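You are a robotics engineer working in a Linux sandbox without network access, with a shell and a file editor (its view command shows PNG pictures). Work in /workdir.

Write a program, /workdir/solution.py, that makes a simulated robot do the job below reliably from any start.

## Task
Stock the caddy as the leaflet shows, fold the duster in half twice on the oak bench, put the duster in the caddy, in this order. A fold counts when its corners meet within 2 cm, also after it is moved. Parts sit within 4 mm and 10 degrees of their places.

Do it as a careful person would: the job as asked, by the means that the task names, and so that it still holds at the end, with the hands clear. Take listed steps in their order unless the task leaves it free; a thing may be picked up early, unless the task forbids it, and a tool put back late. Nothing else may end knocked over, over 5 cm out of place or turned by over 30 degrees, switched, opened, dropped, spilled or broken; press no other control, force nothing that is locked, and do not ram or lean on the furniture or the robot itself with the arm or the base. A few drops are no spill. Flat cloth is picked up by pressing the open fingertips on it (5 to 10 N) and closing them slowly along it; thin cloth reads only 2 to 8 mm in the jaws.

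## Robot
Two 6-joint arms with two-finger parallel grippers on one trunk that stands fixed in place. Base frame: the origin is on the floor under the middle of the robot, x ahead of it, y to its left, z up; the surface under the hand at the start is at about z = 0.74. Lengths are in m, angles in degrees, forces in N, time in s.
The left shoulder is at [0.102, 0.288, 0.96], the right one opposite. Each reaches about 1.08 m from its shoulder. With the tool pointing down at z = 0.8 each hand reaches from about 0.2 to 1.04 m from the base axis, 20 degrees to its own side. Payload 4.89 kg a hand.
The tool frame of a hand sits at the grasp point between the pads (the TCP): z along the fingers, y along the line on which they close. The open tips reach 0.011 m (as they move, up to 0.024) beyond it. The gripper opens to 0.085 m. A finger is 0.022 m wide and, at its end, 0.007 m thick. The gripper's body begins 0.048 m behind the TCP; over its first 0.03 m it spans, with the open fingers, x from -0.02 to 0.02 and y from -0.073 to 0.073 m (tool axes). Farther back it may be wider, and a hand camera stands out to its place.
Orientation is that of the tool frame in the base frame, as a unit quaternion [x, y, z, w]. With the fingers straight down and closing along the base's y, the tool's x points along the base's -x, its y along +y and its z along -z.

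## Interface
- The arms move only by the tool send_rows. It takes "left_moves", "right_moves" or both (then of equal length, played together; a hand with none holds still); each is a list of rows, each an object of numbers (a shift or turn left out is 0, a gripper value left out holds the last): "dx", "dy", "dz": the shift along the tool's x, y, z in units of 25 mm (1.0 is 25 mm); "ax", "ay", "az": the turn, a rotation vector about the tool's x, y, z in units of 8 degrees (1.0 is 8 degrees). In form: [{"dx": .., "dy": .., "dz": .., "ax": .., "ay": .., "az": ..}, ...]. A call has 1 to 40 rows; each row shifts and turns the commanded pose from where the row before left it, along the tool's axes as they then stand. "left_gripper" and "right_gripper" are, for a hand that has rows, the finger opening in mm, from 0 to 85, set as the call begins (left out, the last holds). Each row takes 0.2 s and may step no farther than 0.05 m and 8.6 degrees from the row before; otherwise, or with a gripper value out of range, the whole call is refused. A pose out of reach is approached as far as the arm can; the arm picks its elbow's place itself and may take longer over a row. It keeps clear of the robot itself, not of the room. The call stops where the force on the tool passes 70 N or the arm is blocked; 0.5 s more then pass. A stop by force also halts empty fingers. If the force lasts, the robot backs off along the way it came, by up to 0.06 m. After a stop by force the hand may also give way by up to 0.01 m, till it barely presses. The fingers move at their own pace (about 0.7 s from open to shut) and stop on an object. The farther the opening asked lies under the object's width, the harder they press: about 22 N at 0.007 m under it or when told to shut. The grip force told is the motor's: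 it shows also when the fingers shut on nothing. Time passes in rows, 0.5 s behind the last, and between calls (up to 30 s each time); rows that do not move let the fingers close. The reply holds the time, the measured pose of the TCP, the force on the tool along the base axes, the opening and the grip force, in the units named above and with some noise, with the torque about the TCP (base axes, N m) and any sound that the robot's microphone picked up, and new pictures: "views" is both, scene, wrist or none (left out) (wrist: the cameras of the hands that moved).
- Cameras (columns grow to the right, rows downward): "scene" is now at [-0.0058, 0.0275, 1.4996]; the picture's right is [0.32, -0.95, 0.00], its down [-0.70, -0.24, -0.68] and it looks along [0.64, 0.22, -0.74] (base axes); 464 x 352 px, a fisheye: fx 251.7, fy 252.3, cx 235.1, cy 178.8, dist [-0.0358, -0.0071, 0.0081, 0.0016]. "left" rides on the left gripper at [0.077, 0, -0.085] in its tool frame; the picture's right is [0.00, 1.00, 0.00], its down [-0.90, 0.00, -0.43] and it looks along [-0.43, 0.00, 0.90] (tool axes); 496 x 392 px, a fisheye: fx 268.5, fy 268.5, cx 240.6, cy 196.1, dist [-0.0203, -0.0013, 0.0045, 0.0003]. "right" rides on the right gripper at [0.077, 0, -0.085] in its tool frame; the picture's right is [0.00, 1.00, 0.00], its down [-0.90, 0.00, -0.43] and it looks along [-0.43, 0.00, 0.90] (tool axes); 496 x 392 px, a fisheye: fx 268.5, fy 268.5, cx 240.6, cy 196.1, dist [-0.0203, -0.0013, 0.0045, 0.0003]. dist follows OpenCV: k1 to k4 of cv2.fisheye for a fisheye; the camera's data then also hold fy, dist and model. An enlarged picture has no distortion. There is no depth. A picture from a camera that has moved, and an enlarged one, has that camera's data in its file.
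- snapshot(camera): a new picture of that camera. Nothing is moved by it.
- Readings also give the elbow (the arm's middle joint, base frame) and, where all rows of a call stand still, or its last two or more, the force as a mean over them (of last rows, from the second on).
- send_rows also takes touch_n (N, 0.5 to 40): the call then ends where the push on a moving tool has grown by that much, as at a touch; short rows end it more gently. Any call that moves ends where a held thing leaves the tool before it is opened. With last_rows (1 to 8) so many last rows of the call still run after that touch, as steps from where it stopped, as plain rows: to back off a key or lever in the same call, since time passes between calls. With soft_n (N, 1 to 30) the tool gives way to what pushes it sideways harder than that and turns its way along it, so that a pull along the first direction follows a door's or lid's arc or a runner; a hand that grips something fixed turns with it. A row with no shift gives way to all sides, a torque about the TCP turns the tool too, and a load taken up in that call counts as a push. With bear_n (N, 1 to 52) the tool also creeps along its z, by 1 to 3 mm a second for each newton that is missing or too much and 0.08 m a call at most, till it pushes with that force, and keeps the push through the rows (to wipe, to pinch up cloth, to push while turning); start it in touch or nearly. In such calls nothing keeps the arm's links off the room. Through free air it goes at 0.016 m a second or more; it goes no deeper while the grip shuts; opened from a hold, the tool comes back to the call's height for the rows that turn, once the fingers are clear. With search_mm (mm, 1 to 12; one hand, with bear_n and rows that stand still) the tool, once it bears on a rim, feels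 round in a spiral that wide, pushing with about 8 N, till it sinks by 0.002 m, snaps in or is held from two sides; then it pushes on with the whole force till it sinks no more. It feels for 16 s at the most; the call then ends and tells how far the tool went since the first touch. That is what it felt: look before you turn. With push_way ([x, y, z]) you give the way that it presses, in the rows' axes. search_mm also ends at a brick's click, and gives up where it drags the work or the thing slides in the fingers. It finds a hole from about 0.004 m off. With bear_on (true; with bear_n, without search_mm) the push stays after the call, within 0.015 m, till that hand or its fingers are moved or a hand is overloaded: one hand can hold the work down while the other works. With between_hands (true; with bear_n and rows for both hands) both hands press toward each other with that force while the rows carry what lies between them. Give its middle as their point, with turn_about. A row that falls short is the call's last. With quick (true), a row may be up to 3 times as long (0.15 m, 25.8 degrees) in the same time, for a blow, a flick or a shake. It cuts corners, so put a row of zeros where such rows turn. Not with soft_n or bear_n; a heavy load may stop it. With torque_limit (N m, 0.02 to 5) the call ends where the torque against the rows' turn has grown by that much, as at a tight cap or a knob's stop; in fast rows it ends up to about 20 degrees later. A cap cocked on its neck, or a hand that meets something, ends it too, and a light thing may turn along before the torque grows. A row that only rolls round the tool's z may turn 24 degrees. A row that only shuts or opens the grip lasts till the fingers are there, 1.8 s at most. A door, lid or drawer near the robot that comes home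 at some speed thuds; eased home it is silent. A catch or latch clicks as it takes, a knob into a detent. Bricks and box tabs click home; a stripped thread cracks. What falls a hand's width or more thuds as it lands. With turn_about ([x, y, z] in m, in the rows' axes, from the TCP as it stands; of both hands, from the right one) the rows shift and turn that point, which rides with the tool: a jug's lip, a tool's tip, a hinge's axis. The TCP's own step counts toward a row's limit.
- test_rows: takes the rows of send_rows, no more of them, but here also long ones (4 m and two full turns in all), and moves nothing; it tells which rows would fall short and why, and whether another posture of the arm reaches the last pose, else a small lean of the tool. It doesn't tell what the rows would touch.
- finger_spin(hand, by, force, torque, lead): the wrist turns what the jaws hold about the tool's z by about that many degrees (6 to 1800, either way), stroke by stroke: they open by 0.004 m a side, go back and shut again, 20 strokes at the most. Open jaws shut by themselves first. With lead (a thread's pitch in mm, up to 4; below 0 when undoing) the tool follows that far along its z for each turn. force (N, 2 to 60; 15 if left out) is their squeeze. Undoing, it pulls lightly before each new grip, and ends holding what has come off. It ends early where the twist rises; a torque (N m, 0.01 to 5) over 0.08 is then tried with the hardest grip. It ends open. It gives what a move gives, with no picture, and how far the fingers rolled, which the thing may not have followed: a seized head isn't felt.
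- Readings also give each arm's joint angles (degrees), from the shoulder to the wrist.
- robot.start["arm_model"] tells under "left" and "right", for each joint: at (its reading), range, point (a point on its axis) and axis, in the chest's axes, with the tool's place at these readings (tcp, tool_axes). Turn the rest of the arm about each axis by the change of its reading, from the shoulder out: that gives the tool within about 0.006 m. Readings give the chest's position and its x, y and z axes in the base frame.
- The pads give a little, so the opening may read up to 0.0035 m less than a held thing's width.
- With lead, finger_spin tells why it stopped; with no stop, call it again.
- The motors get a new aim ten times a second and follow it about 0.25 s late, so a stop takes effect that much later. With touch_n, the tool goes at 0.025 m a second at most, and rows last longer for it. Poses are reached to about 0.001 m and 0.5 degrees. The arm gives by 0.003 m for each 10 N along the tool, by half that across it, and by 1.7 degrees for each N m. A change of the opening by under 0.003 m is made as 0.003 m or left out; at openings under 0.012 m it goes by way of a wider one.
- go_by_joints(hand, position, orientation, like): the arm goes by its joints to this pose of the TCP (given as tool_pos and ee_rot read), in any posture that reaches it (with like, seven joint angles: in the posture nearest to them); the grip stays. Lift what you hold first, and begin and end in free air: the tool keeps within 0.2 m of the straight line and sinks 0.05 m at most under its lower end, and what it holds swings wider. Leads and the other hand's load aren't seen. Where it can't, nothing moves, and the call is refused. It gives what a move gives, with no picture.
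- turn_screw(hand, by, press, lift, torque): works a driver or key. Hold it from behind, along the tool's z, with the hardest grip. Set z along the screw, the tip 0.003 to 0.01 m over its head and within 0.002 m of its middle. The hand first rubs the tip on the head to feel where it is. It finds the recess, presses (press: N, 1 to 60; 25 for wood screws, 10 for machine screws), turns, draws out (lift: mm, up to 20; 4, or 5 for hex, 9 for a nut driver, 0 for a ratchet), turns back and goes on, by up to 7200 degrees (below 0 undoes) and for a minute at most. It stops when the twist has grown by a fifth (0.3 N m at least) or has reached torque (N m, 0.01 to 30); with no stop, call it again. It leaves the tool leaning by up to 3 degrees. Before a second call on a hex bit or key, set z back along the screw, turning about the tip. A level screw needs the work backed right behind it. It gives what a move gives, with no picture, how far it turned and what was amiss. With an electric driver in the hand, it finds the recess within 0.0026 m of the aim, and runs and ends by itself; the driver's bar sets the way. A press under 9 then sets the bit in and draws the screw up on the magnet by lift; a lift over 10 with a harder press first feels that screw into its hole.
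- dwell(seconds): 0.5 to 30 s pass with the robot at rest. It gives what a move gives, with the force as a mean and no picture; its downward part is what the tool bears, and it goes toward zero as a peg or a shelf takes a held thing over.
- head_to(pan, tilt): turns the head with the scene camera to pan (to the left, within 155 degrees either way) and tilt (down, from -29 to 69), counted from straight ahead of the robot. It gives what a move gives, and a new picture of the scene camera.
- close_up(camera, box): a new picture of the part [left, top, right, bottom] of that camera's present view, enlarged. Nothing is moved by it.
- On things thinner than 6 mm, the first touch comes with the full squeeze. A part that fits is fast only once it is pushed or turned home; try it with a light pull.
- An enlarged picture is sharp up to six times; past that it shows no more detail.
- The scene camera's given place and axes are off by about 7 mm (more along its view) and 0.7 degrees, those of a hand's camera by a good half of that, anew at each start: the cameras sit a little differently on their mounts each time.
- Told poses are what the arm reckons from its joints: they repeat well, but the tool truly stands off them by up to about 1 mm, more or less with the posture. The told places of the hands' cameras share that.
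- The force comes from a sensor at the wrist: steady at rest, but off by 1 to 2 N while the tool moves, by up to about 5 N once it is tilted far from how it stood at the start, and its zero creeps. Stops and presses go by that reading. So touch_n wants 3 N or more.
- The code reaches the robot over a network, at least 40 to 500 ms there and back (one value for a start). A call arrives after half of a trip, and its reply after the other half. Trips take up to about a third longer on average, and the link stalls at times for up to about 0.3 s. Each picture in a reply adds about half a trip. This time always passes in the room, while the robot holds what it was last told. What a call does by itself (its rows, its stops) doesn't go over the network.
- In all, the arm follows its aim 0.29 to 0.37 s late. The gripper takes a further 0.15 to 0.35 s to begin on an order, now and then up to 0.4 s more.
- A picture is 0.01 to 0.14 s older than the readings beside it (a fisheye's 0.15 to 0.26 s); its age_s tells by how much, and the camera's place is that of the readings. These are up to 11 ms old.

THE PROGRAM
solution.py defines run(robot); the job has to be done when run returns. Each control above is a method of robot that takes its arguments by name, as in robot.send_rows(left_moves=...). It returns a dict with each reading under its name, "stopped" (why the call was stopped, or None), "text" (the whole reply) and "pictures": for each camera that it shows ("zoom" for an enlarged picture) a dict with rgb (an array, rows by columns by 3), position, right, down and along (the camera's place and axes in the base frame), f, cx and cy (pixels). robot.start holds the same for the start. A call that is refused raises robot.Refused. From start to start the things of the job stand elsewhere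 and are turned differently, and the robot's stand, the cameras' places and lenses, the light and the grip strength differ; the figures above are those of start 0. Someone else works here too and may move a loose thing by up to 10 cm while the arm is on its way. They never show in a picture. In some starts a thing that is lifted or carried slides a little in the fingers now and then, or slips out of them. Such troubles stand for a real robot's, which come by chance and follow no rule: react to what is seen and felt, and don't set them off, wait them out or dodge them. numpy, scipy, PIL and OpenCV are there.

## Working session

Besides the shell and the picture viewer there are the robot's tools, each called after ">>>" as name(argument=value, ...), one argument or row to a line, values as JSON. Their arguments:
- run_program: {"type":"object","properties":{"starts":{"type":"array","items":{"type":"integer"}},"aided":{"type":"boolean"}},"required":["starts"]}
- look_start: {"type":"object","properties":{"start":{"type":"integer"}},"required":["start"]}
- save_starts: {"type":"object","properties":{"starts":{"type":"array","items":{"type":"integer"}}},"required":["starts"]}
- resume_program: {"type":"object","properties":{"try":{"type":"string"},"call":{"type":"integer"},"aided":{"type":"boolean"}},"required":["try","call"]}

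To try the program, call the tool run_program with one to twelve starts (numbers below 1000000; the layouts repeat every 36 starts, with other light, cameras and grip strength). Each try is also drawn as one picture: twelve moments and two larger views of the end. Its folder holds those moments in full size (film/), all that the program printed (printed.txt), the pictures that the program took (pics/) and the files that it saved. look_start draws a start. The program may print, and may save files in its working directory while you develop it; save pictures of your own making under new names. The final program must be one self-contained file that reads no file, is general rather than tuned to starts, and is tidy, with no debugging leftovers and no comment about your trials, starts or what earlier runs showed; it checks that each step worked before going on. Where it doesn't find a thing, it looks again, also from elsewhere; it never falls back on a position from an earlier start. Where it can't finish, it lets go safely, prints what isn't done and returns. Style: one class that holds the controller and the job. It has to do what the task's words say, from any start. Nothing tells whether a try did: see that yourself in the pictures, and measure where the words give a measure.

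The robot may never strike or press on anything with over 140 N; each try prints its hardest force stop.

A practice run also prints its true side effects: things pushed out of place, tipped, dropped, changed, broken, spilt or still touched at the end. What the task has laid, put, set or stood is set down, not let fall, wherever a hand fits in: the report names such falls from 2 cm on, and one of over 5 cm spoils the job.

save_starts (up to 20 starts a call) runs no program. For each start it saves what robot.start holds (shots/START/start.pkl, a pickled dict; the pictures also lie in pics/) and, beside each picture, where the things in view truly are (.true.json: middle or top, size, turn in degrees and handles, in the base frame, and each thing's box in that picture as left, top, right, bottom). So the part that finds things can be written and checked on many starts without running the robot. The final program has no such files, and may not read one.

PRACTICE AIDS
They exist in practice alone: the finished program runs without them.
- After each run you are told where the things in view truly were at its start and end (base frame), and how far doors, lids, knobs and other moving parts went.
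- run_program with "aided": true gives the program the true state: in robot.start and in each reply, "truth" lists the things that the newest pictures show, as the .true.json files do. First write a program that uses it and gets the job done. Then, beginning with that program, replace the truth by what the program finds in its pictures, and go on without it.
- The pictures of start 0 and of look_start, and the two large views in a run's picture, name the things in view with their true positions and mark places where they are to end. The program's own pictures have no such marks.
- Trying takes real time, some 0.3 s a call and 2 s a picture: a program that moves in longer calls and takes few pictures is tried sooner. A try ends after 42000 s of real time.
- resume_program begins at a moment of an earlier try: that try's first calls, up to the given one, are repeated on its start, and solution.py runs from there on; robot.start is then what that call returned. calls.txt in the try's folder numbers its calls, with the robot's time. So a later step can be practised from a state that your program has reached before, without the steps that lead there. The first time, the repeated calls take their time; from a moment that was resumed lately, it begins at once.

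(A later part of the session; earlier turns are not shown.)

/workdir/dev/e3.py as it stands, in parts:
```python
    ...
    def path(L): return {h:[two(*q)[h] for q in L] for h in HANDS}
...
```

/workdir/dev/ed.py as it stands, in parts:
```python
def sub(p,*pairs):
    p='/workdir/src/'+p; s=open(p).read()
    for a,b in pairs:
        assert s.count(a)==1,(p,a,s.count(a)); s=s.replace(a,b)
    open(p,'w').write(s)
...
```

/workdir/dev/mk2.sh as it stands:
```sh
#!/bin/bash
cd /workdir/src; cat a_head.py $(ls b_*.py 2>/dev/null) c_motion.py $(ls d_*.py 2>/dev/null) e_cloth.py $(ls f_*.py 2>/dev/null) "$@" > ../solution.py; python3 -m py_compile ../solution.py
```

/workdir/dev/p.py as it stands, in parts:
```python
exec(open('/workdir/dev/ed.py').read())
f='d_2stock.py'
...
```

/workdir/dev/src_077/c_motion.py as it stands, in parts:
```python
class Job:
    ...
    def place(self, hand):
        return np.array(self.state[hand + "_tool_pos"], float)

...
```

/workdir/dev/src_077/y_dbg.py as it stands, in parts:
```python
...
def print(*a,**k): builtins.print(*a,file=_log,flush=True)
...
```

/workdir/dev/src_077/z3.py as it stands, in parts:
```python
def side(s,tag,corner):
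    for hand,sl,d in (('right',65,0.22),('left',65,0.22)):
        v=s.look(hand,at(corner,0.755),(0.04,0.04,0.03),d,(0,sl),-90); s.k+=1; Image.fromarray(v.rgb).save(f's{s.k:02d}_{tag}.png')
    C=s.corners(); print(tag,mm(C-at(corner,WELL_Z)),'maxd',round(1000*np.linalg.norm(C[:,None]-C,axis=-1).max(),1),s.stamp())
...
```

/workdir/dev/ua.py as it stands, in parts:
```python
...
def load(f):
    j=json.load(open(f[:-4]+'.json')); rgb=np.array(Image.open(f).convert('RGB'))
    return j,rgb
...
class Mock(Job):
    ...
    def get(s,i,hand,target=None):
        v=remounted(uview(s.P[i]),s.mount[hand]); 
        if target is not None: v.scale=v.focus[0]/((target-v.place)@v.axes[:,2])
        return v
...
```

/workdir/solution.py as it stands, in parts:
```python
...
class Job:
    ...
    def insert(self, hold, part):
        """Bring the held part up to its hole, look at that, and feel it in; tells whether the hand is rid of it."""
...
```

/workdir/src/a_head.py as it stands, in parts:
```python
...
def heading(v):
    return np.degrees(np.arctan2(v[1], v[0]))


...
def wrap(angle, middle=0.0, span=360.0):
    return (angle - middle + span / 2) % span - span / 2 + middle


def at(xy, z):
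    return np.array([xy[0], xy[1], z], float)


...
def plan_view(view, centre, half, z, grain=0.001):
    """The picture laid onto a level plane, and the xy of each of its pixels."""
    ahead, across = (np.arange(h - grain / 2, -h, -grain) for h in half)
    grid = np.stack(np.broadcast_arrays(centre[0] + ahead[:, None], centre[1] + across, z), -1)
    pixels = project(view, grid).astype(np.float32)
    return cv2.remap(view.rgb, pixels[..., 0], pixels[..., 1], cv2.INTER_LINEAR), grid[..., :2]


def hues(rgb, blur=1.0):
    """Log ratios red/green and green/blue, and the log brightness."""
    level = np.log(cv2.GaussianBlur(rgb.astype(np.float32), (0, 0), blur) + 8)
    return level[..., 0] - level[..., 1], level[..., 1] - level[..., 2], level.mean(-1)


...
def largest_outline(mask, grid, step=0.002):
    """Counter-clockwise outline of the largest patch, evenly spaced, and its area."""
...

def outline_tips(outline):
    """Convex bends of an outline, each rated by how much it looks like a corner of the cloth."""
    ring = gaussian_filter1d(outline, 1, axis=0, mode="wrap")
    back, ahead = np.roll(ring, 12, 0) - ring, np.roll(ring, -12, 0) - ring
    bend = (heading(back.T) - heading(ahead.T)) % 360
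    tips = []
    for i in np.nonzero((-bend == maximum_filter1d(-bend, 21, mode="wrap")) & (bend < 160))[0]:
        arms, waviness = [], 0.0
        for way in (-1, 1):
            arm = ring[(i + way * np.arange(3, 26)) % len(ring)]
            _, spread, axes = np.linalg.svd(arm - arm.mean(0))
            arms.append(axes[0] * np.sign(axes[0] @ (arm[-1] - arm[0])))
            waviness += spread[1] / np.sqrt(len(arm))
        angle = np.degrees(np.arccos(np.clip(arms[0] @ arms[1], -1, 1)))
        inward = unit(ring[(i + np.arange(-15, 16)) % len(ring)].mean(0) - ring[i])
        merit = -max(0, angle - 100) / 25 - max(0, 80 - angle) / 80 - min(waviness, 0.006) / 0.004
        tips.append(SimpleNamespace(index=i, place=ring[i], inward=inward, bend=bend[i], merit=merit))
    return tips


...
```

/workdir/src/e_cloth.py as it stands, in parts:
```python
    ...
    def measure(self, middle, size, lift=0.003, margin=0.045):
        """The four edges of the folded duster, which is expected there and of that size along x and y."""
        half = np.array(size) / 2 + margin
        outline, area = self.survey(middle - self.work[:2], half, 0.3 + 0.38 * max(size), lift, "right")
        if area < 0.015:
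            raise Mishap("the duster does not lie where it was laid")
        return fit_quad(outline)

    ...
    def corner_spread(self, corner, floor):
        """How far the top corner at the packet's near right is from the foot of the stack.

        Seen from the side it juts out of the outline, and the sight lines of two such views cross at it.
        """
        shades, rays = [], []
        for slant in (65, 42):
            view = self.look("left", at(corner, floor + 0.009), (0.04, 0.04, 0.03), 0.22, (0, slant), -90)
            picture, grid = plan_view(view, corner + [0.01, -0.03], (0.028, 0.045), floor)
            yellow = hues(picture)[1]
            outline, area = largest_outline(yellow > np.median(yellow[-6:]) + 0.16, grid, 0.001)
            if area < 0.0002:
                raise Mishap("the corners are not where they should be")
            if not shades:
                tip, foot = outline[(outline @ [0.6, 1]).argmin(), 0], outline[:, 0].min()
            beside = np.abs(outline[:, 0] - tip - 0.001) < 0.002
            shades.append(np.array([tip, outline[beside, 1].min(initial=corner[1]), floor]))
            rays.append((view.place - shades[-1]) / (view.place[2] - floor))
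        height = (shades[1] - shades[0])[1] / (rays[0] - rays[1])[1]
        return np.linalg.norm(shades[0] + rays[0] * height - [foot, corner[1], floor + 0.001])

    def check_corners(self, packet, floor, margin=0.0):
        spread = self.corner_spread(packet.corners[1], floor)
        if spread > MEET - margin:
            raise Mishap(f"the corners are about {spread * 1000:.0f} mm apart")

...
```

View /tmp/m.png

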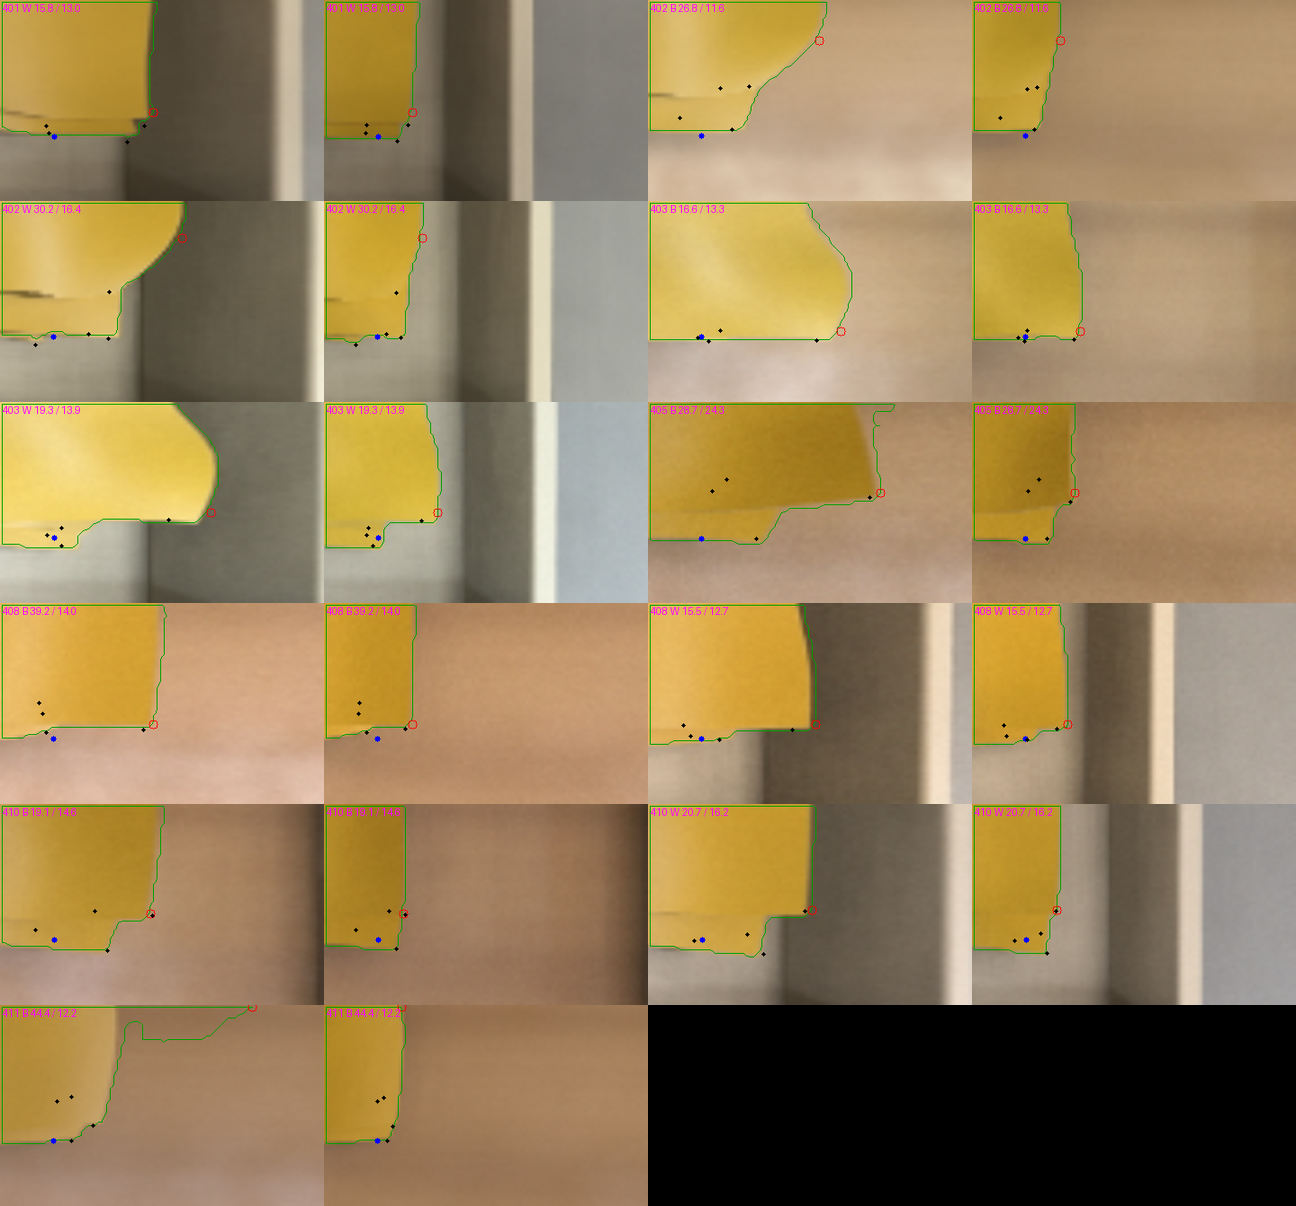

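```bash
cd /workdir; cat > /tmp/t2.py <<'EOF'
exec(open('/workdir/dev/ua.py').read())
import pickle
from scipy.ndimage import minimum_filter1d
D=pickle.load(open('/tmp/side2.pkl','rb')); E=pickle.load(open('/tmp/side.pkl','rb'))
if 0:
  for d in D+E:
    for v in d.get('V',[d.get('v')]):
        pic,grid=plan_view(v,d['corner']+[0.01,-0.03],(0.028,0.045),d['floor']); r,y,_=hues(pic); own=grid-d['corner']
        cl=(own[...,0]>0.008)&(own[...,1]>0.004); bg=(own[...,0]<-0.008)|(own[...,1]<-0.058); f=y-r
        print('%.2f/%.2f'%(np.percentile(f[bg],99.8),np.percentile(f[cl],1)),end=' ')
def spread(V,corner,floor,k=1.4,thr=0.3):
    shades,rays=[],[]
    for view in V:
        picture,grid=plan_view(view,corner+[0.01,-0.03],(0.028,0.045),floor)
        red,yellow,_=hues(picture); tint=yellow-red
        bg=np.median(tint[:,-12:]); fg=np.median(tint[:15,:10])
        outline,area=largest_outline(tint>bg+thr*(fg-bg),grid,0.001)
        if not shades:
            lead=gaussian_filter1d(outline@[k,1],1,mode='wrap')
            tips=outline[lead==minimum_filter1d(lead,7,mode='wrap')]
            tip,foot=tips[tips[:,1].argmin(),0],outline[:,0].min()
        beside=np.abs(outline[:,0]-tip)<0.002
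        shades.append(np.array([tip,outline[beside,1].min(initial=corner[1]),floor]))
        rays.append((view.place-shades[-1])/(view.place[2]-floor))
    if len(V)==2: height=(shades[1]-shades[0])[1]/(rays[0]-rays[1])[1]
    else: height=(corner[1]-shades[0][1])/rays[0][1]
    return shades[0]+rays[0]*height-[foot,corner[1],floor]
if __name__=='__main__':
  for d in D:
    t=spread(d['V'],d['corner'],d['floor'])*1000; t1=spread(d['V'][:1],d['corner'],d['floor'])*1000; C=(d['C']-at(d['corner'],d['floor']))*1000
    print(d['run'][-3:],'W' if d['well'] else 'B','two',np.round(t).astype(int),'one',np.round(t1).astype(int),'top',np.round(C[3]-[C[:,0].min(),0,0]).astype(int),'| d2 %.1f d1 %.1f true %.1f'%(np.linalg.norm(t-[0,0,1]),np.linalg.norm(t1-[0,0,1]),d['true']))
  T={311:19.7,312:17.5,313:9.4,314:28.9,315:9.1,316:9.3,317:13.9,318:14.5,319:18.1,320:15.7,321:19.9,323:12.7}
  for d in E:
    if d['well']: t=spread([d['v']],d['corner'],d['floor'])*1000; print(d['run'][-3:],np.round(t).astype(int),'%.1f'%np.linalg.norm(t-[0,0,1]),T.get(int(d['run'][-3:]),'<=15'),end=' | ')
  print(); print([round(np.linalg.norm(spread([d['v']],d['corner'],d['floor'])-[0,0,.001])*1000) for d in E if not d['well']])
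EOF
sed -i 's/^if 0:/if 1:/' /tmp/t2.py; python /tmp/t2.py;  sed -i 's/^if 1:/if 0:/' /tmp/t2.py
```

```text
0.14/0.46 0.15/0.70 0.12/0.35 0.12/0.80 0.14/0.35 0.14/0.81 0.08/0.32 0.11/0.75 0.16/0.33 0.15/0.67 0.11/0.34 0.13/0.67 0.15/0.34 0.14/0.68 0.12/0.44 0.13/0.83 0.15/0.43 0.13/0.83 0.08/0.47 0.10/0.90 0.04/0.34 0.06/0.68 0.12/0.34 0.10/0.66 0.06/0.25 0.08/0.65 0.14/0.35 0.13/0.71 0.04/0.34 0.07/0.79 0.12/0.36 0.11/0.79 0.05/0.34 0.07/0.83 0.10/0.34 0.08/0.80 0.05/0.54 0.07/0.73 0.05/0.33 0.07/0.67 0.12/0.41 0.12/0.71 0.13/0.54 0.16/0.47 0.08/0.24 0.09/0.31 0.10/0.62 0.13/0.52 0.09/0.35 0.11/0.37 0.15/0.45 0.19/0.51 0.12/0.50 0.14/0.46 0.05/0.37 0.11/0.37 0.10/0.43 0.12/0.51 0.09/0.34 0.09/0.40 0.12/0.43 0.12/0.41 0.11/0.54 0.14/0.42 0.09/0.43 0.11/0.45 0.10/0.24 0.12/0.26 0.03/0.36 0.03/0.48 0.04/0.28 0.11/0.37 0.07/0.32 0.13/0.33 0.05/0.39 0.13/0.42 0.09/0.40 0.05/0.35 0.15/0.38 0.11/0.51 0.18/0.45 0.08/0.49 0.12/0.48 0.06/0.48 0.16/0.50 0.11/0.41 0.16/0.38 0.04/0.48 0.11/0.46 0.12/0.50 0.12/0.40 0.17/0.43 0.07/0.45 0.16/0.48 400 B two [1 0 9] one [1 0 9] top [0 1 8] | d2 7.9 d1 7.7 true 10.5
401 B two [ 1  4 13] one [ 1  0 11] top [ 4  4 13] | d2 12.9 d1 10.3 true 13.9
401 W two [ 1  7 15] one [ 1  0 11] top [ 4  4 14] | d2 15.4 d1 10.5 true 13.0
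402 B two [17  6 14] one [17  0 12] top [11  4  8] | d2 22.3 d1 20.5 true 11.6
402 W two [17  3 13] one [17  0 12] top [14  2  8] | d2 20.8 d1 20.1 true 16.4
403 B two [ 2  1 16] one [ 2  0 16] top [ 1  0 14] | d2 15.3 d1 14.9 true 13.3
403 W two [ 7  0 17] one [ 7  0 17] top [ 7  1 14] | d2 17.6 d1 17.7 true 13.9
404 B two [ 1  1 12] one [ 1  0 11] top [ 0  0 10] | d2 11.0 d1 10.3 true 13.5
404 W two [ 2  1 14] one [ 2  0 13] top [ 2 -1 12] | d2 12.8 d1 12.4 true 12.6
405 B two [ 9 10 25] one [10  0 21] top [ 9  9 24] | d2 27.5 d1 22.1 true 24.3
406 B two [ 4  1 11] one [ 4  0 10] top [ 5  2 11] | d2 10.6 d1 10.2 true 13.6
406 W two [ 5  1 12] one [ 5  0 11] top [ 5  1 11] | d2 12.2 d1 11.7 true 12.8
407 B two [2 2 9] one [2 0 8] top [0 2 8] | d2 8.8 d1 7.8 true 10.8
407 W two [ 3  1 11] one [ 3  0 11] top [ 2  2 10] | d2 10.5 d1 10.1 true 9.5
408 B two [ 4  4 14] one [ 4  0 12] top [ 1  4 13] | d2 14.2 d1 11.9 true 14.0
408 W two [ 5  4 16] one [ 5  0 14] top [ 3  3 13] | d2 16.1 d1 13.9 true 12.7
410 B two [10  7 15] one [10  0 12] top [ 9  6 15] | d2 18.7 d1 14.7 true 14.6
410 W two [11  7 16] one [11  0 13] top [11  5 15] | d2 20.0 d1 16.7 true 16.2
411 B two [7 0 6] one [7 0 6] top [4 1 6] | d2 8.7 d1 8.7 true 12.2
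411 B two [2 2 4] one [2 0 3] top [7 4 5] | d2 4.0 d1 3.1 true 12.4
411 W two [2 2 5] one [2 0 4] top [8 2 6] | d2 5.2 d1 3.6 true 10.3
311 [ 4  0 16] 15.6 19.7 | 312 [14  0 15] 19.9 17.5 | 313 [1 0 8] 7.0 9.4 | 314 [21  0 17] 26.0 28.9 | 315 [ 3  0 11] 10.1 9.1 | 316 [4 0 9] 9.3 9.3 | 317 [ 2  0 13] 11.9 13.9 | 318 [ 3  0 12] 11.6 14.5 | 319 [ 9  0 18] 19.2 18.1 | 319 [ 9  0 17] 18.7 18.1 | 320 [ 5  0 17] 16.6 15.7 | 321 [ 9  0 17] 17.9 19.9 | 323 [11  0 10] 14.7 12.7 | 299 [ 4  0 10] 9.7 <=15 | 300 [ 4  0 14] 13.9 <=15 | 303 [4 0 8] 8.3 <=15 | 304 [ 8  0 10] 11.9 <=15 | 305 [ 5  0 16] 15.8 <=15 | 306 [4 0 6] 6.7 <=15 | 307 [2 0 9] 8.5 <=15 | 308 [ 0  0 10] 9.3 <=15 | 309 [ 6  0 16] 15.7 <=15 | 310 [5 0 6] 7.2 <=15 | 
[15, 18, 6, 19, 6, 7, 13, 12, 4, 19, 12, 18, 14, 5, 31, 13, 12, 9, 19, 22, 8, 9, 17, 4, 10, 24, 12, 15, 7]
```

```bash
cd /workdir; cat > /tmp/t3.py <<'EOF'
__name__='x'
exec(open('/tmp/t2.py').read())
def spread(V,corner,floor,B=45,n=5,dbg=None):
    shades,rays=[],[]
    for view in V:
        picture,grid=plan_view(view,corner+[0.01,-0.03],(0.028,0.045),floor)
        red,yellow,_=hues(picture)
        outline,area=largest_outline(yellow-red>0.23,grid,0.001)
        if not shades:
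            ring=gaussian_filter1d(outline,1,axis=0,mode='wrap')
            bend=wrap(heading((np.roll(ring,-n,0)-ring).T)-heading((ring-np.roll(ring,n,0)).T))
            ok=(bend==maximum_filter1d(bend,7,mode='wrap'))&(outline[:,0]<corner[0]+0.032)&(outline[:,1]<corner[1]+0.01)
            if dbg is not None: dbg+= [(round((p[0]-corner[0])*1000),round((p[1]-corner[1])*1000),round(b)) for p,b in zip(outline[ok],bend[ok]) if b>22]
            tips=outline[ok&(bend>B)]
            foot=outline[:,0].min(); tip=tips[tips[:,1].argmin(),0] if len(tips) else foot
        beside=np.abs(outline[:,0]-tip)<0.002
        shades.append(np.array([tip,outline[beside,1].min(initial=corner[1]),floor]))
        rays.append((view.place-shades[-1])/(view.place[2]-floor))
    if len(V)==2: height=(shades[1]-shades[0])[1]/(rays[0]-rays[1])[1]
    else: height=(corner[1]-shades[0][1])/rays[0][1]
    return shades[0]+rays[0]*height-[foot,corner[1],floor]
for d in D:
    g=[]; t=spread(d['V'],d['corner'],d['floor'],dbg=g)*1000; C=(d['C']-at(d['corner'],d['floor']))*1000
    print(d['run'][-3:],'W' if d['well'] else 'B',np.round(t).astype(int),'top',np.round(C[3]-[C[:,0].min(),0,0]).astype(int),'d %.1f %.1f true %.1f'%(np.linalg.norm(t-[0,0,1]),np.linalg.norm(t-[1,2,1.5]),d['true']),g)
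for d in E:
    g=[]; t=spread([d['v']],d['corner'],d['floor'],dbg=g)*1000
    if any(x[0]>12 for x in g) or not g: print(d['run'][-3:],'W' if d['well'] else 'B',np.round(t).astype(int),g)
EOF
python /tmp/t3.py
```

```text
400 B [1 0 9] top [0 1 8] d 8.2 7.8 true 10.5 [(0, -17, 60)]
401 B [ 0  3 12] top [ 4  4 13] d 12.0 11.1 true 13.9 [(1, -21, 63), (7, -26, 38)]
401 W [ 0  6 14] top [ 4  4 14] d 14.6 13.4 true 13.0 [(1, -23, 52), (6, -27, 39)]
402 B [1 1 6] top [11  4  8] d 5.0 4.5 true 11.6 [(3, -11, 57)]
402 W [2 0 8] top [14  2  8] d 7.0 6.8 true 16.4 [(-1, 5, 26), (1, -18, 67)]
403 B [ 1  0 15] top [ 1  0 14] d 14.1 13.7 true 13.3 [(1, -35, 44), (15, -41, 25)]
403 W [0 2 4] top [ 7  1 14] d 3.6 2.5 true 13.9 [(-3, -5, 52), (5, -40, 44), (24, -45, 28)]
404 B [ 1  0 11] top [ 0  0 10] d 10.2 9.8 true 13.5 [(-2, -24, 55)]
404 W [ 2  0 13] top [ 2 -1 12] d 12.4 12.0 true 12.6 [(0, -28, 54)]
405 B [10  8 24] top [ 9  9 24] d 26.7 25.3 true 24.3 [(0, -17, 49), (12, -48, 82)]
406 B [ 6  1 11] top [ 5  2 11] d 11.3 10.3 true 13.6 [(-2, -16, 63), (5, -22, 68)]
406 W [ 5  1 11] top [ 5  1 11] d 11.5 10.7 true 12.8 [(-3, -14, 70), (3, -23, 85)]
407 B [3 0 8] top [0 2 8] d 7.8 7.2 true 10.8 [(5, -17, 53)]
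407 W [ 3  1 11] top [ 2  2 10] d 10.4 9.8 true 9.5 [(5, -22, 70)]
408 B [ 3  4 13] top [ 1  4 13] d 13.3 12.2 true 14.0 [(4, -26, 68)]
408 W [ 4  2 15] top [ 3  3 13] d 14.3 13.4 true 12.7 [(1, -7, 23), (3, -30, 68), (14, -32, 22)]
410 B [ 9  7 15] top [ 9  6 15] d 17.7 16.1 true 14.6 [(-2, -14, 54), (7, -26, 67)]
410 W [11  6 16] top [11  5 15] d 19.1 17.7 true 16.2 [(-3, -16, 67), (8, -30, 68)]
411 B [ 0 -2  1] top [4 1 6] d 2.4 4.5 true 12.2 [(1, -4, 37), (8, -12, 35)]
411 B [ 0 -1  2] top [7 4 5] d 0.8 2.8 true 12.4 [(4, -5, 43)]
411 W [0 1 3] top [8 2 6] d 2.1 2.0 true 10.3 [(2, -6, 42), (11, -12, 35)]
312 B [12  0 14] [(1, -10, 76), (14, -31, 55)]
312 W [14  0 15] [(-2, -13, 82), (15, -34, 68)]
314 B [16  0 10] [(2, -6, 80), (19, -22, 70)]
314 W [21  0 16] [(2, -8, 73), (25, -39, 95)]
319 B [11  0 17] [(1, -32, 84), (13, -40, 81)]
321 B [ 9  0 17] [(1, -2, 24), (4, -18, 43), (10, -37, 66), (23, -40, 23)]
323 W [12  0 10] [(-2, -11, 74), (10, -21, 83), (31, -13, 48)]
306 B [1 0 5] [(1, -10, 49), (18, -17, 23)]
306 W [0 0 4] [(-1, -5, 34), (20, -21, 27)]
```

```bash
cd /workdir; cat > /tmp/e.py <<'EOF'
exec(open('/workdir/dev/ed.py').read())
sub('a_head.py',("def outline_tips(outline):",'''def sharp_bends(outline):
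    """The points at which a finely spaced outline has a convex corner, as opposed to a curve."""
    ring = gaussian_filter1d(outline, 1, axis=0, mode="wrap")
    bend = wrap(heading((np.roll(ring, -5, 0) - ring).T) - heading((ring - np.roll(ring, 5, 0)).T))
    return outline[(bend == maximum_filter1d(bend, 7, mode="wrap")) & (bend > 35)]


def outline_tips(outline):'''))
sub('e_cloth.py',
('''            yellow = hues(picture)[1]
            outline, area = largest_outline(yellow > np.median(yellow[-6:]) + 0.16, grid, 0.001)
''','''            red, yellow, _ = hues(picture)
            outline, area = largest_outline(yellow - red > 0.23, grid, 0.001)      # the cloth is paler from the side
'''),
('''                tip, foot = outline[(outline @ [0.6, 1]).argmin(), 0], outline[:, 0].min()
            beside = np.abs(outline[:, 0] - tip - 0.001) < 0.002
''','''                foot = outline[:, 0].min()
                tip = min(((y, x) for x, y in sharp_bends(outline) if x < corner[0] + 0.032), default=(0, foot))[1]
            beside = np.abs(outline[:, 0] - tip) < 0.002
'''),
("[foot, corner[1], floor + 0.001])","[foot + 0.001, corner[1] + 0.002, floor + 0.0015])"),
('''    def check_corners(self, packet, floor, margin=0.0):
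''','''    def check_corners(self, packet, floor, margin=0.0):
        """Make sure that the four corners meet, with a margin for the error of the measure."""
'''))
EOF
python /tmp/e.py; bash dev/mk2.sh; awk 'length>120' solution.py; cat > /tmp/t4.py <<'EOF'
import sys,pickle; sys.path.insert(0,'/workdir')
from solution import *
class T(Job):
    def __init__(s,V): s.V=list(V)
    def look(s,*a): return s.V.pop(0)
for d in pickle.load(open('/tmp/side2.pkl','rb')): print(d['run'][-3:],'W' if d['well'] else 'B','%.1f/%.1f'%(T(d['V']).corner_spread(d['corner'],d['floor'])*1000,d['true']),end=' | ')
EOF
python /tmp/t4.py; echo; python /tmp/t.py >/dev/null 2>&1; grep -n "Probe\|truth\|pickle\|open(" solution.py; cp solution.py dev/solution_079.py
```

```text
400 B 7.8/10.5 | 401 B 12.4/13.9 | 401 W 13.9/13.0 | 402 B 4.5/11.6 | 402 W 6.8/16.4 | 403 B 14.5/13.3 | 403 W 16.7/13.9 | 404 B 9.8/13.5 | 404 W 12.0/12.6 | 405 B 25.3/24.3 | 406 B 10.3/13.6 | 406 W 10.7/12.8 | 407 B 7.2/10.8 | 407 W 9.8/9.5 | 408 B 12.2/14.0 | 408 W 13.4/12.7 | 410 B 16.1/14.6 | 410 W 17.7/16.2 | 411 B 7.4/12.2 | 411 B 3.0/12.4 | 411 W 11.0/10.3 | 
165:def lies_open(sheet):
1264:            if wide and lies_open(fit_quad(outline)):
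```

>>> run_program(
  starts=[324,325,326,327,328,329,330,331,332,333,334,335],
)

```text
start 324: the program ran to its end; ended at 1795 s after 926 calls; force stops 0; side effects: none; picture: runs/079_start324/film.png
truly, at the start (base frame, m): stubby brush middle [0.499, 0.344, 0.786], turned -158.0 degrees; air puffer middle [0.643, 0.434, 0.795], turned 141.0 degrees; cleaner bottle middle [0.582, 0.459, 0.785], turned 41.0 degrees; swab tube middle [0.435, 0.467, 0.783], turned -29.0 degrees; duster middle [0.638, 0.136, 0.759], its own corners [[0.581, 0.111, 0.741], [0.549, 0.187, 0.741], [0.624, 0.12, 0.776], [0.659, 0.075, 0.741]], 21% lying open; oak bench top [0.678, 0.08, 0.74], turned -90.0 degrees; caddy top [0.521, -0.225, 0.746], turned -90.0 degrees; cleaning job board middle [0.548, 0.415, 0.744], turned -90.0 degrees; leaflet middle [0.846, 0.062, 0.873], turned -99.0 degrees; caddy middle [0.548, -0.225, 0.755], turned -90.0 degrees
truly, at the end (base frame, m): stubby brush middle [0.651, -0.152, 0.791], turned -166.0 degrees; air puffer middle [0.651, -0.204, 0.8], turned 117.0 degrees; cleaner bottle middle [0.65, -0.258, 0.79], turned -158.0 degrees; swab tube middle [0.65, -0.306, 0.788], turned -53.0 degrees; duster middle [0.523, -0.231, 0.75], its own corners [[0.447, -0.305, 0.764], [0.45, -0.305, 0.754], [0.452, -0.305, 0.755], [0.448, -0.305, 0.756]], 26% lying open; oak bench top [0.678, 0.08, 0.74], turned -90.0 degrees; caddy top [0.521, -0.226, 0.746], turned -90.0 degrees; cleaning job board middle [0.548, 0.415, 0.744], turned -90.0 degrees
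truly, parts that move: door lever turns from 0 (shut) to 40 (open) degrees: -0 at the start, -0 to -0 on the way, -0 at the end
Folding anew: the second fold is not neat.
Done: the caddy is stocked, and the duster lies in it, folded twice.

start 325: the program ran to its end; ended at 2583 s after 1262 calls; force stops 0; side effects: none; picture: runs/079_start325/film.png
truly, at the start (base frame, m): stubby brush middle [0.679, 0.363, 0.786], turned -134.0 degrees; air puffer middle [0.487, 0.298, 0.795], turned -100.0 degrees; cleaner bottle middle [0.474, 0.385, 0.785], turned 51.0 degrees; swab tube middle [0.609, 0.349, 0.783], turned -93.0 degrees; duster middle [0.688, 0.004, 0.761], its own corners [[0.632, -0.032, 0.741], [0.588, 0.053, 0.741], [0.728, -0.046, 0.779], [0.7, -0.05, 0.745]], 21% lying open; caddy top [0.571, -0.325, 0.746], turned -90.0 degrees; cleaning job board middle [0.59, 0.311, 0.744], turned -91.0 degrees; caddy middle [0.598, -0.325, 0.755], turned -90.0 degrees; leaflet middle [0.874, 0.041, 0.873], turned -96.0 degrees
truly, at the end (base frame, m): stubby brush middle [0.701, -0.25, 0.791], turned 102.0 degrees; air puffer middle [0.701, -0.301, 0.8], turned 152.0 degrees; cleaner bottle middle [0.701, -0.355, 0.79], turned 42.0 degrees; swab tube middle [0.701, -0.404, 0.788], turned 146.0 degrees; duster middle [0.573, -0.33, 0.751], its own corners [[0.502, -0.405, 0.75], [0.502, -0.407, 0.763], [0.494, -0.406, 0.749], [0.511, -0.393, 0.751]], 27% lying open; oak bench top [0.728, -0.02, 0.74], turned -90.0 degrees; caddy top [0.572, -0.325, 0.746], turned -90.0 degrees; cleaning job board middle [0.59, 0.311, 0.744], turned -91.0 degrees; caddy middle [0.599, -0.325, 0.755], turned -90.0 degrees
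truly, parts that move: door lever turns from 0 (shut) to 40 (open) degrees: -0 at the start, -0 to -0 on the way, -0 at the end
Folding anew: the duster does not lie neatly in the caddy.
Folding anew: the first fold is not neat.
Done: the caddy is stocked, and the duster lies in it, folded twice.

start 326: the program ran to its end; ended at 992 s after 538 calls; force stops 0; side effects: none; picture: runs/079_start326/film.png
truly, at the start (base frame, m): stubby brush middle [0.524, 0.291, 0.786], turned -1.0 degrees; air puffer middle [0.649, 0.345, 0.795], turned 60.0 degrees; cleaner bottle middle [0.656, 0.254, 0.754], turned 0.0 degrees; swab tube middle [0.483, 0.337, 0.783], turned -104.0 degrees; duster middle [0.684, 0.045, 0.758], its own corners [[0.628, 0.006, 0.741], [0.589, 0.09, 0.741], [0.742, 0.022, 0.741], [0.697, -0.048, 0.741]], 24% lying open; oak bench top [0.728, 0.03, 0.74], turned -90.0 degrees; caddy top [0.571, -0.275, 0.746], turned -90.0 degrees; caddy middle [0.598, -0.275, 0.755], turned -90.0 degrees; cleaning job board middle [0.598, 0.365, 0.744], turned -90.0 degrees; leaflet middle [0.895, 0.088, 0.873], turned -85.0 degrees
truly, at the end (base frame, m): stubby brush middle [0.704, -0.203, 0.791], turned 65.0 degrees; air puffer middle [0.702, -0.255, 0.8], turned -48.0 degrees; cleaner bottle middle [0.701, -0.309, 0.79], turned 100.0 degrees; swab tube middle [0.7, -0.357, 0.788], turned 129.0 degrees; duster middle [0.571, -0.277, 0.75], its own corners [[0.492, -0.349, 0.753], [0.497, -0.35, 0.758], [0.493, -0.35, 0.747], [0.494, -0.349, 0.75]], 27% lying open; oak bench top [0.728, 0.03, 0.74], turned -90.0 degrees; caddy top [0.573, -0.275, 0.746], turned -92.0 degrees; cleaning job board middle [0.598, 0.365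, 0.744], turned -90.0 degrees; caddy middle [0.6, -0.276, 0.755], turned -92.0 degrees
Done: the caddy is stocked, and the duster lies in it, folded twice.

start 327: the program ran to its end; ended at 1646 s after 828 calls; force stops 0; side effects: none; picture: runs/079_start327/film.png
truly, at the start (base frame, m): stubby brush middle [0.761, 0.425, 0.752], turned -92.0 degrees; air puffer middle [0.623, 0.42, 0.795], turned -4.0 degrees; cleaner bottle middle [0.509, 0.29, 0.754], turned -2.0 degrees; swab tube middle [0.555, 0.484, 0.783], turned 78.0 degrees; duster middle [0.614, 0.087, 0.759], its own corners [[0.54, 0.021, 0.741], [0.505, 0.121, 0.741], [0.723, 0.087, 0.759], [0.638, 0.004, 0.741]], 26% lying open; oak bench top [0.728, 0.08, 0.74], turned -90.0 degrees; caddy top [0.571, -0.225, 0.746], turned -90.0 degrees; caddy middle [0.598, -0.225, 0.755], turned -90.0 degrees; cleaning job board middle [0.598, 0.415, 0.744], turned -90.0 degrees; leaflet middle [0.891, 0.15, 0.873], turned -87.0 degrees
truly, at the end (base frame, m): stubby brush middle [0.7, -0.148, 0.791], turned -90.0 degrees; air puffer middle [0.7, -0.2, 0.8], turned -32.0 degrees; cleaner bottle middle [0.701, -0.254, 0.79], turned -113.0 degrees; swab tube middle [0.7, -0.302, 0.788], turned 66.0 degrees; duster middle [0.569, -0.225, 0.75], its own corners [[0.489, -0.294, 0.761], [0.493, -0.298, 0.75], [0.49, -0.298, 0.748], [0.495, -0.294, 0.763]], 26% lying open; oak bench top [0.728, 0.08, 0.74], turned -90.0 degrees; caddy top [0.571, -0.225, 0.746], turned -90.0 degrees; cleaning job board middle [0.598, 0.415, 0.744], turned -90.0 degrees
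truly, parts that move: door lever turns from 0 (shut) to 40 (open) degrees: -0 at the start, -0 to -0 on the way, -0 at the end
Done: the caddy is stocked, and the duster lies in it, folded twice.

start 328: the program ran to its end; ended at 1401 s after 715 calls; force stops 0; side effects: none; picture: runs/079_start328/film.png
truly, at the start (base frame, m): stubby brush middle [0.639, 0.45, 0.786], turned -144.0 degrees; air puffer middle [0.513, 0.48, 0.795], turned -8.0 degrees; cleaner bottle middle [0.668, 0.387, 0.785], turned 97.0 degrees; swab tube middle [0.597, 0.461, 0.783], turned 119.0 degrees; duster middle [0.718, 0.129, 0.762], its own corners [[0.663, 0.102, 0.741], [0.637, 0.184, 0.741], [0.799, 0.139, 0.741], [0.748, 0.027, 0.741]], 22% lying open; caddy top [0.621, -0.175, 0.746], turned -90.0 degrees; caddy middle [0.648, -0.175, 0.755], turned -90.0 degrees; cleaning job board middle [0.623, 0.431, 0.744], turned -103.0 degrees
truly, at the end (base frame, m): stubby brush middle [0.751, -0.101, 0.791], turned -125.0 degrees; air puffer middle [0.751, -0.153, 0.8], turned -28.0 degrees; cleaner bottle middle [0.75, -0.207, 0.79], turned -22.0 degrees; swab tube middle [0.75, -0.255, 0.788], turned -9.0 degrees; duster middle [0.624, -0.176, 0.75], its own corners [[0.552, -0.253, 0.762], [0.552, -0.25, 0.747], [0.548, -0.251, 0.748], [0.553, -0.251, 0.759]], 27% lying open; oak bench top [0.778, 0.13, 0.74], turned -90.0 degrees; caddy top [0.621, -0.176, 0.746], turned -90.0 degrees; cleaning job board middle [0.623, 0.431, 0.744], turned -103.0 degrees
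Done: the caddy is stocked, and the duster lies in it, folded twice.

start 329: the program ran to its end; ended at 1011 s after 589 calls; force stops 0; side effects: none; picture: runs/079_start329/film.png
truly, at the start (base frame, m): stubby brush middle [0.577, 0.311, 0.786], turned -43.0 degrees; air puffer middle [0.426, 0.362, 0.795], turned 84.0 degrees; cleaner bottle middle [0.454, 0.432, 0.785], turned 13.0 degrees; swab tube middle [0.665, 0.39, 0.783], turned 20.0 degrees; duster middle [0.619, 0.037, 0.759], its own corners [[0.56, -0.011, 0.741], [0.527, 0.083, 0.741], [0.69, 0.0, 0.741], [0.666, -0.058, 0.741]], 22% lying open; oak bench top [0.678, 0.03, 0.74], turned -90.0 degrees; caddy top [0.521, -0.275, 0.746], turned -90.0 degrees; cleaning job board middle [0.548, 0.365, 0.744], turned -90.0 degrees; caddy middle [0.548, -0.275, 0.755], turned -90.0 degrees; leaflet middle [0.851, 0.035, 0.873], turned -96.0 degrees
truly, at the end (base frame, m): stubby brush middle [0.649, -0.2, 0.791], turned -53.0 degrees; air puffer middle [0.649, -0.252, 0.8], turned -69.0 degrees; cleaner bottle middle [0.65, -0.306, 0.79], turned -6.0 degrees; swab tube middle [0.649, -0.354, 0.788], turned -119.0 degrees; duster middle [0.516, -0.28, 0.75], its own corners [[0.438, -0.357, 0.752], [0.446, -0.355, 0.76], [0.443, -0.354, 0.749], [0.443, -0.354, 0.75]], 27% lying open; oak bench top [0.678, 0.03, 0.74], turned -90.0 degrees; caddy top [0.52, -0.276, 0.746], turned -90.0 degrees; cleaning job board middle [0.548, 0.365, 0.744], turned -90.0 degrees; caddy middle [0.547, -0.276, 0.755], turned -90.0 degrees
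truly, parts that move: door lever turns from 0 (shut) to 40 (open) degrees: -0 at the start, -0 to -0 on the way, -0 at the end
Done: the caddy is stocked, and the duster lies in it, folded twice.

start 330: the program ran to its end; ended at 1138 s after 666 calls; force stops 0; side effects: none; picture: runs/079_start330/film.png
truly, at the start (base frame, m): stubby brush middle [0.576, 0.358, 0.786], turned -56.0 degrees; air puffer middle [0.782, 0.34, 0.761], turned -98.0 degrees; cleaner bottle middle [0.584, 0.277, 0.785], turned -105.0 degrees; swab tube middle [0.646, 0.244, 0.783], turned 160.0 degrees; duster middle [0.662, -0.008, 0.764], its own corners [[0.608, -0.057, 0.741], [0.565, 0.022, 0.746], [0.688, -0.027, 0.798], [0.68, -0.11, 0.741]], 19% lying open; caddy top [0.571, -0.325, 0.746], turned -90.0 degrees; caddy middle [0.598, -0.325, 0.755], turned -90.0 degrees; cleaning job board middle [0.598, 0.315, 0.744], turned -90.0 degrees; leaflet middle [0.924, 0.064, 0.873], turned -90.0 degrees
truly, at the end (base frame, m): stubby brush middle [0.7, -0.25, 0.791], turned -156.0 degrees; air puffer middle [0.7, -0.301, 0.8], turned 171.0 degrees; cleaner bottle middle [0.701, -0.356, 0.79], turned -111.0 degrees; swab tube middle [0.7, -0.404, 0.788], turned 45.0 degrees; duster middle [0.57, -0.33, 0.75], its own corners [[0.496, -0.403, 0.76], [0.49, -0.403, 0.755], [0.498, -0.404, 0.748], [0.495, -0.402, 0.747]], 27% lying open; oak bench top [0.728, -0.02, 0.74], turned -90.0 degrees; caddy top [0.571, -0.326, 0.746], turned -90.0 degrees; cleaning job board middle [0.598, 0.315, 0.744], turned -90.0 degrees; caddy middle [0.598, -0.326, 0.755], turned -90.0 degrees
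truly, parts that move: door lever turns from 0 (shut) to 40 (open) degrees: -0 at the start, -0 to -0 on the way, -0 at the end
Done: the caddy is stocked, and the duster lies in it, folded twice.

start 331: the program ran to its end; ended at 1131 s after 633 calls; force stops 0; side effects: none; picture: runs/079_start331/film.png
truly, at the start (base frame, m): stubby brush middle [0.58, 0.335, 0.786], turned 75.0 degrees; air puffer middle [0.772, 0.321, 0.795], turned -52.0 degrees; cleaner bottle middle [0.665, 0.342, 0.785], turned -105.0 degrees; swab tube middle [0.535, 0.411, 0.783], turned -122.0 degrees; duster middle [0.701, 0.087, 0.759], its own corners [[0.617, 0.042, 0.743], [0.614, 0.15, 0.741], [0.683, 0.078, 0.789], [0.701, -0.018, 0.741]], 22% lying open; oak bench top [0.778, 0.03, 0.74], turned -90.0 degrees; caddy top [0.621, -0.275, 0.746], turned -90.0 degrees; cleaning job board middle [0.648, 0.365, 0.744], turned -90.0 degrees; caddy middle [0.648, -0.275, 0.755], turned -90.0 degrees; leaflet middle [0.957, 0.007, 0.873], turned -89.0 degrees
truly, at the end (base frame, m): stubby brush middle [0.753, -0.203, 0.791], turned 49.0 degrees; air puffer middle [0.752, -0.255, 0.8], turned -167.0 degrees; cleaner bottle middle [0.752, -0.309, 0.79], turned -107.0 degrees; swab tube middle [0.751, -0.357, 0.788], turned 114.0 degrees; duster middle [0.623, -0.28, 0.75], its own corners [[0.55, -0.355, 0.758], [0.546, -0.354, 0.757], [0.548, -0.354, 0.749], [0.549, -0.354, 0.747]], 27% lying open; oak bench top [0.778, 0.03, 0.74], turned -90.0 degrees; caddy top [0.623, -0.278, 0.746], turned -90.0 degrees; cleaning job board middle [0.648, 0.365, 0.744], turned -90.0 degrees
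truly, parts that move: door lever turns from 0 (shut) to 40 (open) degrees: -0 at the start, -0 to -0 on the way, -0 at the end
Done: the caddy is stocked, and the duster lies in it, folded twice.

start 332: the program ran to its end; ended at 1000 s after 589 calls; force stops 0; side effects: none; picture: runs/079_start332/film.png
truly, at the start (base frame, m): stubby brush middle [0.528, 0.537, 0.786], turned 50.0 degrees; air puffer middle [0.572, 0.336, 0.761], turned 5.0 degrees; cleaner bottle middle [0.675, 0.351, 0.754], turned 4.0 degrees; swab tube middle [0.49, 0.469, 0.783], turned 165.0 degrees; duster middle [0.618, 0.153, 0.762], its own corners [[0.561, 0.091, 0.752], [0.531, 0.193, 0.741], [0.643, 0.113, 0.79], [0.689, 0.073, 0.741]], 19% lying open; oak bench top [0.678, 0.13, 0.74], turned -90.0 degrees; caddy top [0.521, -0.175, 0.746], turned -90.0 degrees; cleaning job board middle [0.548, 0.465, 0.744], turned -90.0 degrees; caddy middle [0.548, -0.175, 0.755], turned -90.0 degrees; leaflet middle [0.802, 0.177, 0.873], turned -93.0 degrees
truly, at the end (base frame, m): stubby brush middle [0.649, -0.099, 0.791], turned 29.0 degrees; air puffer middle [0.65, -0.15, 0.8], turned 55.0 degrees; cleaner bottle middle [0.65, -0.204, 0.79], turned 178.0 degrees; swab tube middle [0.65, -0.252, 0.788], turned 154.0 degrees; duster middle [0.52, -0.182, 0.75], its own corners [[0.446, -0.259, 0.757], [0.442, -0.256, 0.754], [0.444, -0.257, 0.751], [0.449, -0.258, 0.749]], 26% lying open; oak bench top [0.678, 0.13, 0.74], turned -90.0 degrees; caddy top [0.521, -0.175, 0.746], turned -90.0 degrees; cleaning job board middle [0.548, 0.465, 0.744], turned -90.0 degrees
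Done: the caddy is stocked, and the duster lies in it, folded twice.

start 333: the program ran to its end; ended at 1150 s after 615 calls; force stops 0; side effects: none; picture: runs/079_start333/film.png
truly, at the start (base frame, m): stubby brush middle [0.659, 0.195, 0.752], turned 180.0 degrees; air puffer middle [0.654, 0.305, 0.795], turned 57.0 degrees; cleaner bottle middle [0.558, 0.201, 0.754], turned 2.0 degrees; swab tube middle [0.433, 0.262, 0.783], turned 98.0 degrees; duster middle [0.592, 0.032, 0.761], its own corners [[0.512, -0.005, 0.741], [0.499, 0.084, 0.741], [0.596, 0.001, 0.781], [0.633, -0.048, 0.741]], 21% lying open; oak bench top [0.678, -0.02, 0.74], turned -90.0 degrees; caddy top [0.521, -0.325, 0.746], turned -90.0 degrees; cleaning job board middle [0.548, 0.315, 0.744], turned -90.0 degrees; caddy middle [0.548, -0.325, 0.755], turned -90.0 degrees; leaflet middle [0.844, 0.063, 0.873], turned -93.0 degrees; door lever middle [1.022, 0.611, 1.021], turned to -0.0 degrees (shut 0.0, open 40.0)
truly, at the end (base frame, m): stubby brush middle [0.65, -0.248, 0.791], turned 179.0 degrees; air puffer middle [0.65, -0.301, 0.8], turned -69.0 degrees; cleaner bottle middle [0.649, -0.354, 0.79], turned 89.0 degrees; swab tube middle [0.65, -0.402, 0.788], turned -6.0 degrees; duster middle [0.52, -0.33, 0.75], its own corners [[0.442, -0.407, 0.754], [0.451, -0.405, 0.759], [0.445, -0.401, 0.747], [0.446, -0.404, 0.75]], 27% lying open; oak bench top [0.678, -0.02, 0.74], turned -90.0 degrees; caddy top [0.521, -0.325, 0.746], turned -90.0 degrees; cleaning job board middle [0.548, 0.315, 0.744], turned -90.0 degrees; caddy middle [0.548, -0.325, 0.755], turned -90.0 degrees
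truly, parts that move: door lever turns from 0 (shut) to 40 (open) degrees: -0 at the start, -0 to -0 on the way, -0 at the end
Done: the caddy is stocked, and the duster lies in it, folded twice.

start 334: the program ran to its end; ended at 1146 s after 595 calls; force stops 0; side effects: none; picture: runs/079_start334/film.png
truly, at the start (base frame, m): stubby brush middle [0.641, 0.329, 0.786], turned 164.0 degrees; air puffer middle [0.499, 0.374, 0.795], turned -80.0 degrees; cleaner bottle middle [0.718, 0.204, 0.754], turned -176.0 degrees; swab tube middle [0.591, 0.322, 0.783], turned 78.0 degrees; duster middle [0.707, 0.038, 0.759], its own corners [[0.647, 0.012, 0.741], [0.61, 0.086, 0.741], [0.733, -0.01, 0.77], [0.723, -0.045, 0.746]], 20% lying open; oak bench top [0.728, -0.02, 0.74], turned -90.0 degrees; caddy top [0.571, -0.325, 0.746], turned -90.0 degrees; cleaning job board middle [0.598, 0.315, 0.744], turned -90.0 degrees; caddy middle [0.598, -0.325, 0.755], turned -90.0 degrees; leaflet middle [0.905, -0.042, 0.873], turned -95.0 degrees
truly, at the end (base frame, m): stubby brush middle [0.699, -0.25, 0.791], turned 45.0 degrees; air puffer middle [0.699, -0.301, 0.8], turned 154.0 degrees; cleaner bottle middle [0.699, -0.356, 0.79], turned -99.0 degrees; swab tube middle [0.699, -0.403, 0.788], turned -53.0 degrees; duster middle [0.568, -0.325, 0.75], its own corners [[0.493, -0.398, 0.748], [0.492, -0.399, 0.756], [0.494, -0.4, 0.758], [0.49, -0.397, 0.747]], 26% lying open; oak bench top [0.728, -0.02, 0.74], turned -90.0 degrees; caddy top [0.571, -0.325, 0.746], turned -90.0 degrees; cleaning job board middle [0.598, 0.315, 0.744], turned -90.0 degrees; caddy middle [0.598, -0.325, 0.755], turned -90.0 degrees
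Done: the caddy is stocked, and the duster lies in it, folded twice.

start 335: the program ran to its end; ended at 1147 s after 639 calls; force stops 0; side effects: none; picture: runs/079_start335/film.png
truly, at the start (base frame, m): stubby brush middle [0.706, 0.239, 0.786], turned -50.0 degrees; air puffer middle [0.658, 0.329, 0.795], turned -95.0 degrees; cleaner bottle middle [0.574, 0.37, 0.785], turned -78.0 degrees; swab tube middle [0.623, 0.257, 0.783], turned -23.0 degrees; duster middle [0.633, -0.03, 0.761], its own corners [[0.58, -0.069, 0.741], [0.535, 0.012, 0.743], [0.632, -0.047, 0.795], [0.679, -0.14, 0.741]], 22% lying open; oak bench top [0.728, -0.02, 0.74], turned -90.0 degrees; caddy top [0.571, -0.325, 0.746], turned -90.0 degrees; cleaning job board middle [0.593, 0.312, 0.744], turned -90.0 degrees; caddy middle [0.598, -0.325, 0.755], turned -90.0 degrees; leaflet middle [0.864, -0.035, 0.873], turned -94.0 degrees
truly, at the end (base frame, m): stubby brush middle [0.699, -0.249, 0.791], turned -159.0 degrees; air puffer middle [0.699, -0.302, 0.8], turned 128.0 degrees; cleaner bottle middle [0.7, -0.355, 0.79], turned -89.0 degrees; swab tube middle [0.699, -0.403, 0.788], turned -132.0 degrees; duster middle [0.574, -0.328, 0.75], its own corners [[0.499, -0.401, 0.759], [0.497, -0.399, 0.749], [0.495, -0.401, 0.751], [0.498, -0.401, 0.754]], 26% lying open; oak bench top [0.728, -0.02, 0.74], turned -90.0 degrees; caddy top [0.57, -0.325, 0.746], turned -90.0 degrees; cleaning job board middle [0.593, 0.312, 0.744], turned -90.0 degrees; caddy middle [0.597, -0.325, 0.755], turned -90.0 degrees
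Done: the caddy is stocked, and the duster lies in it, folded twice.
```

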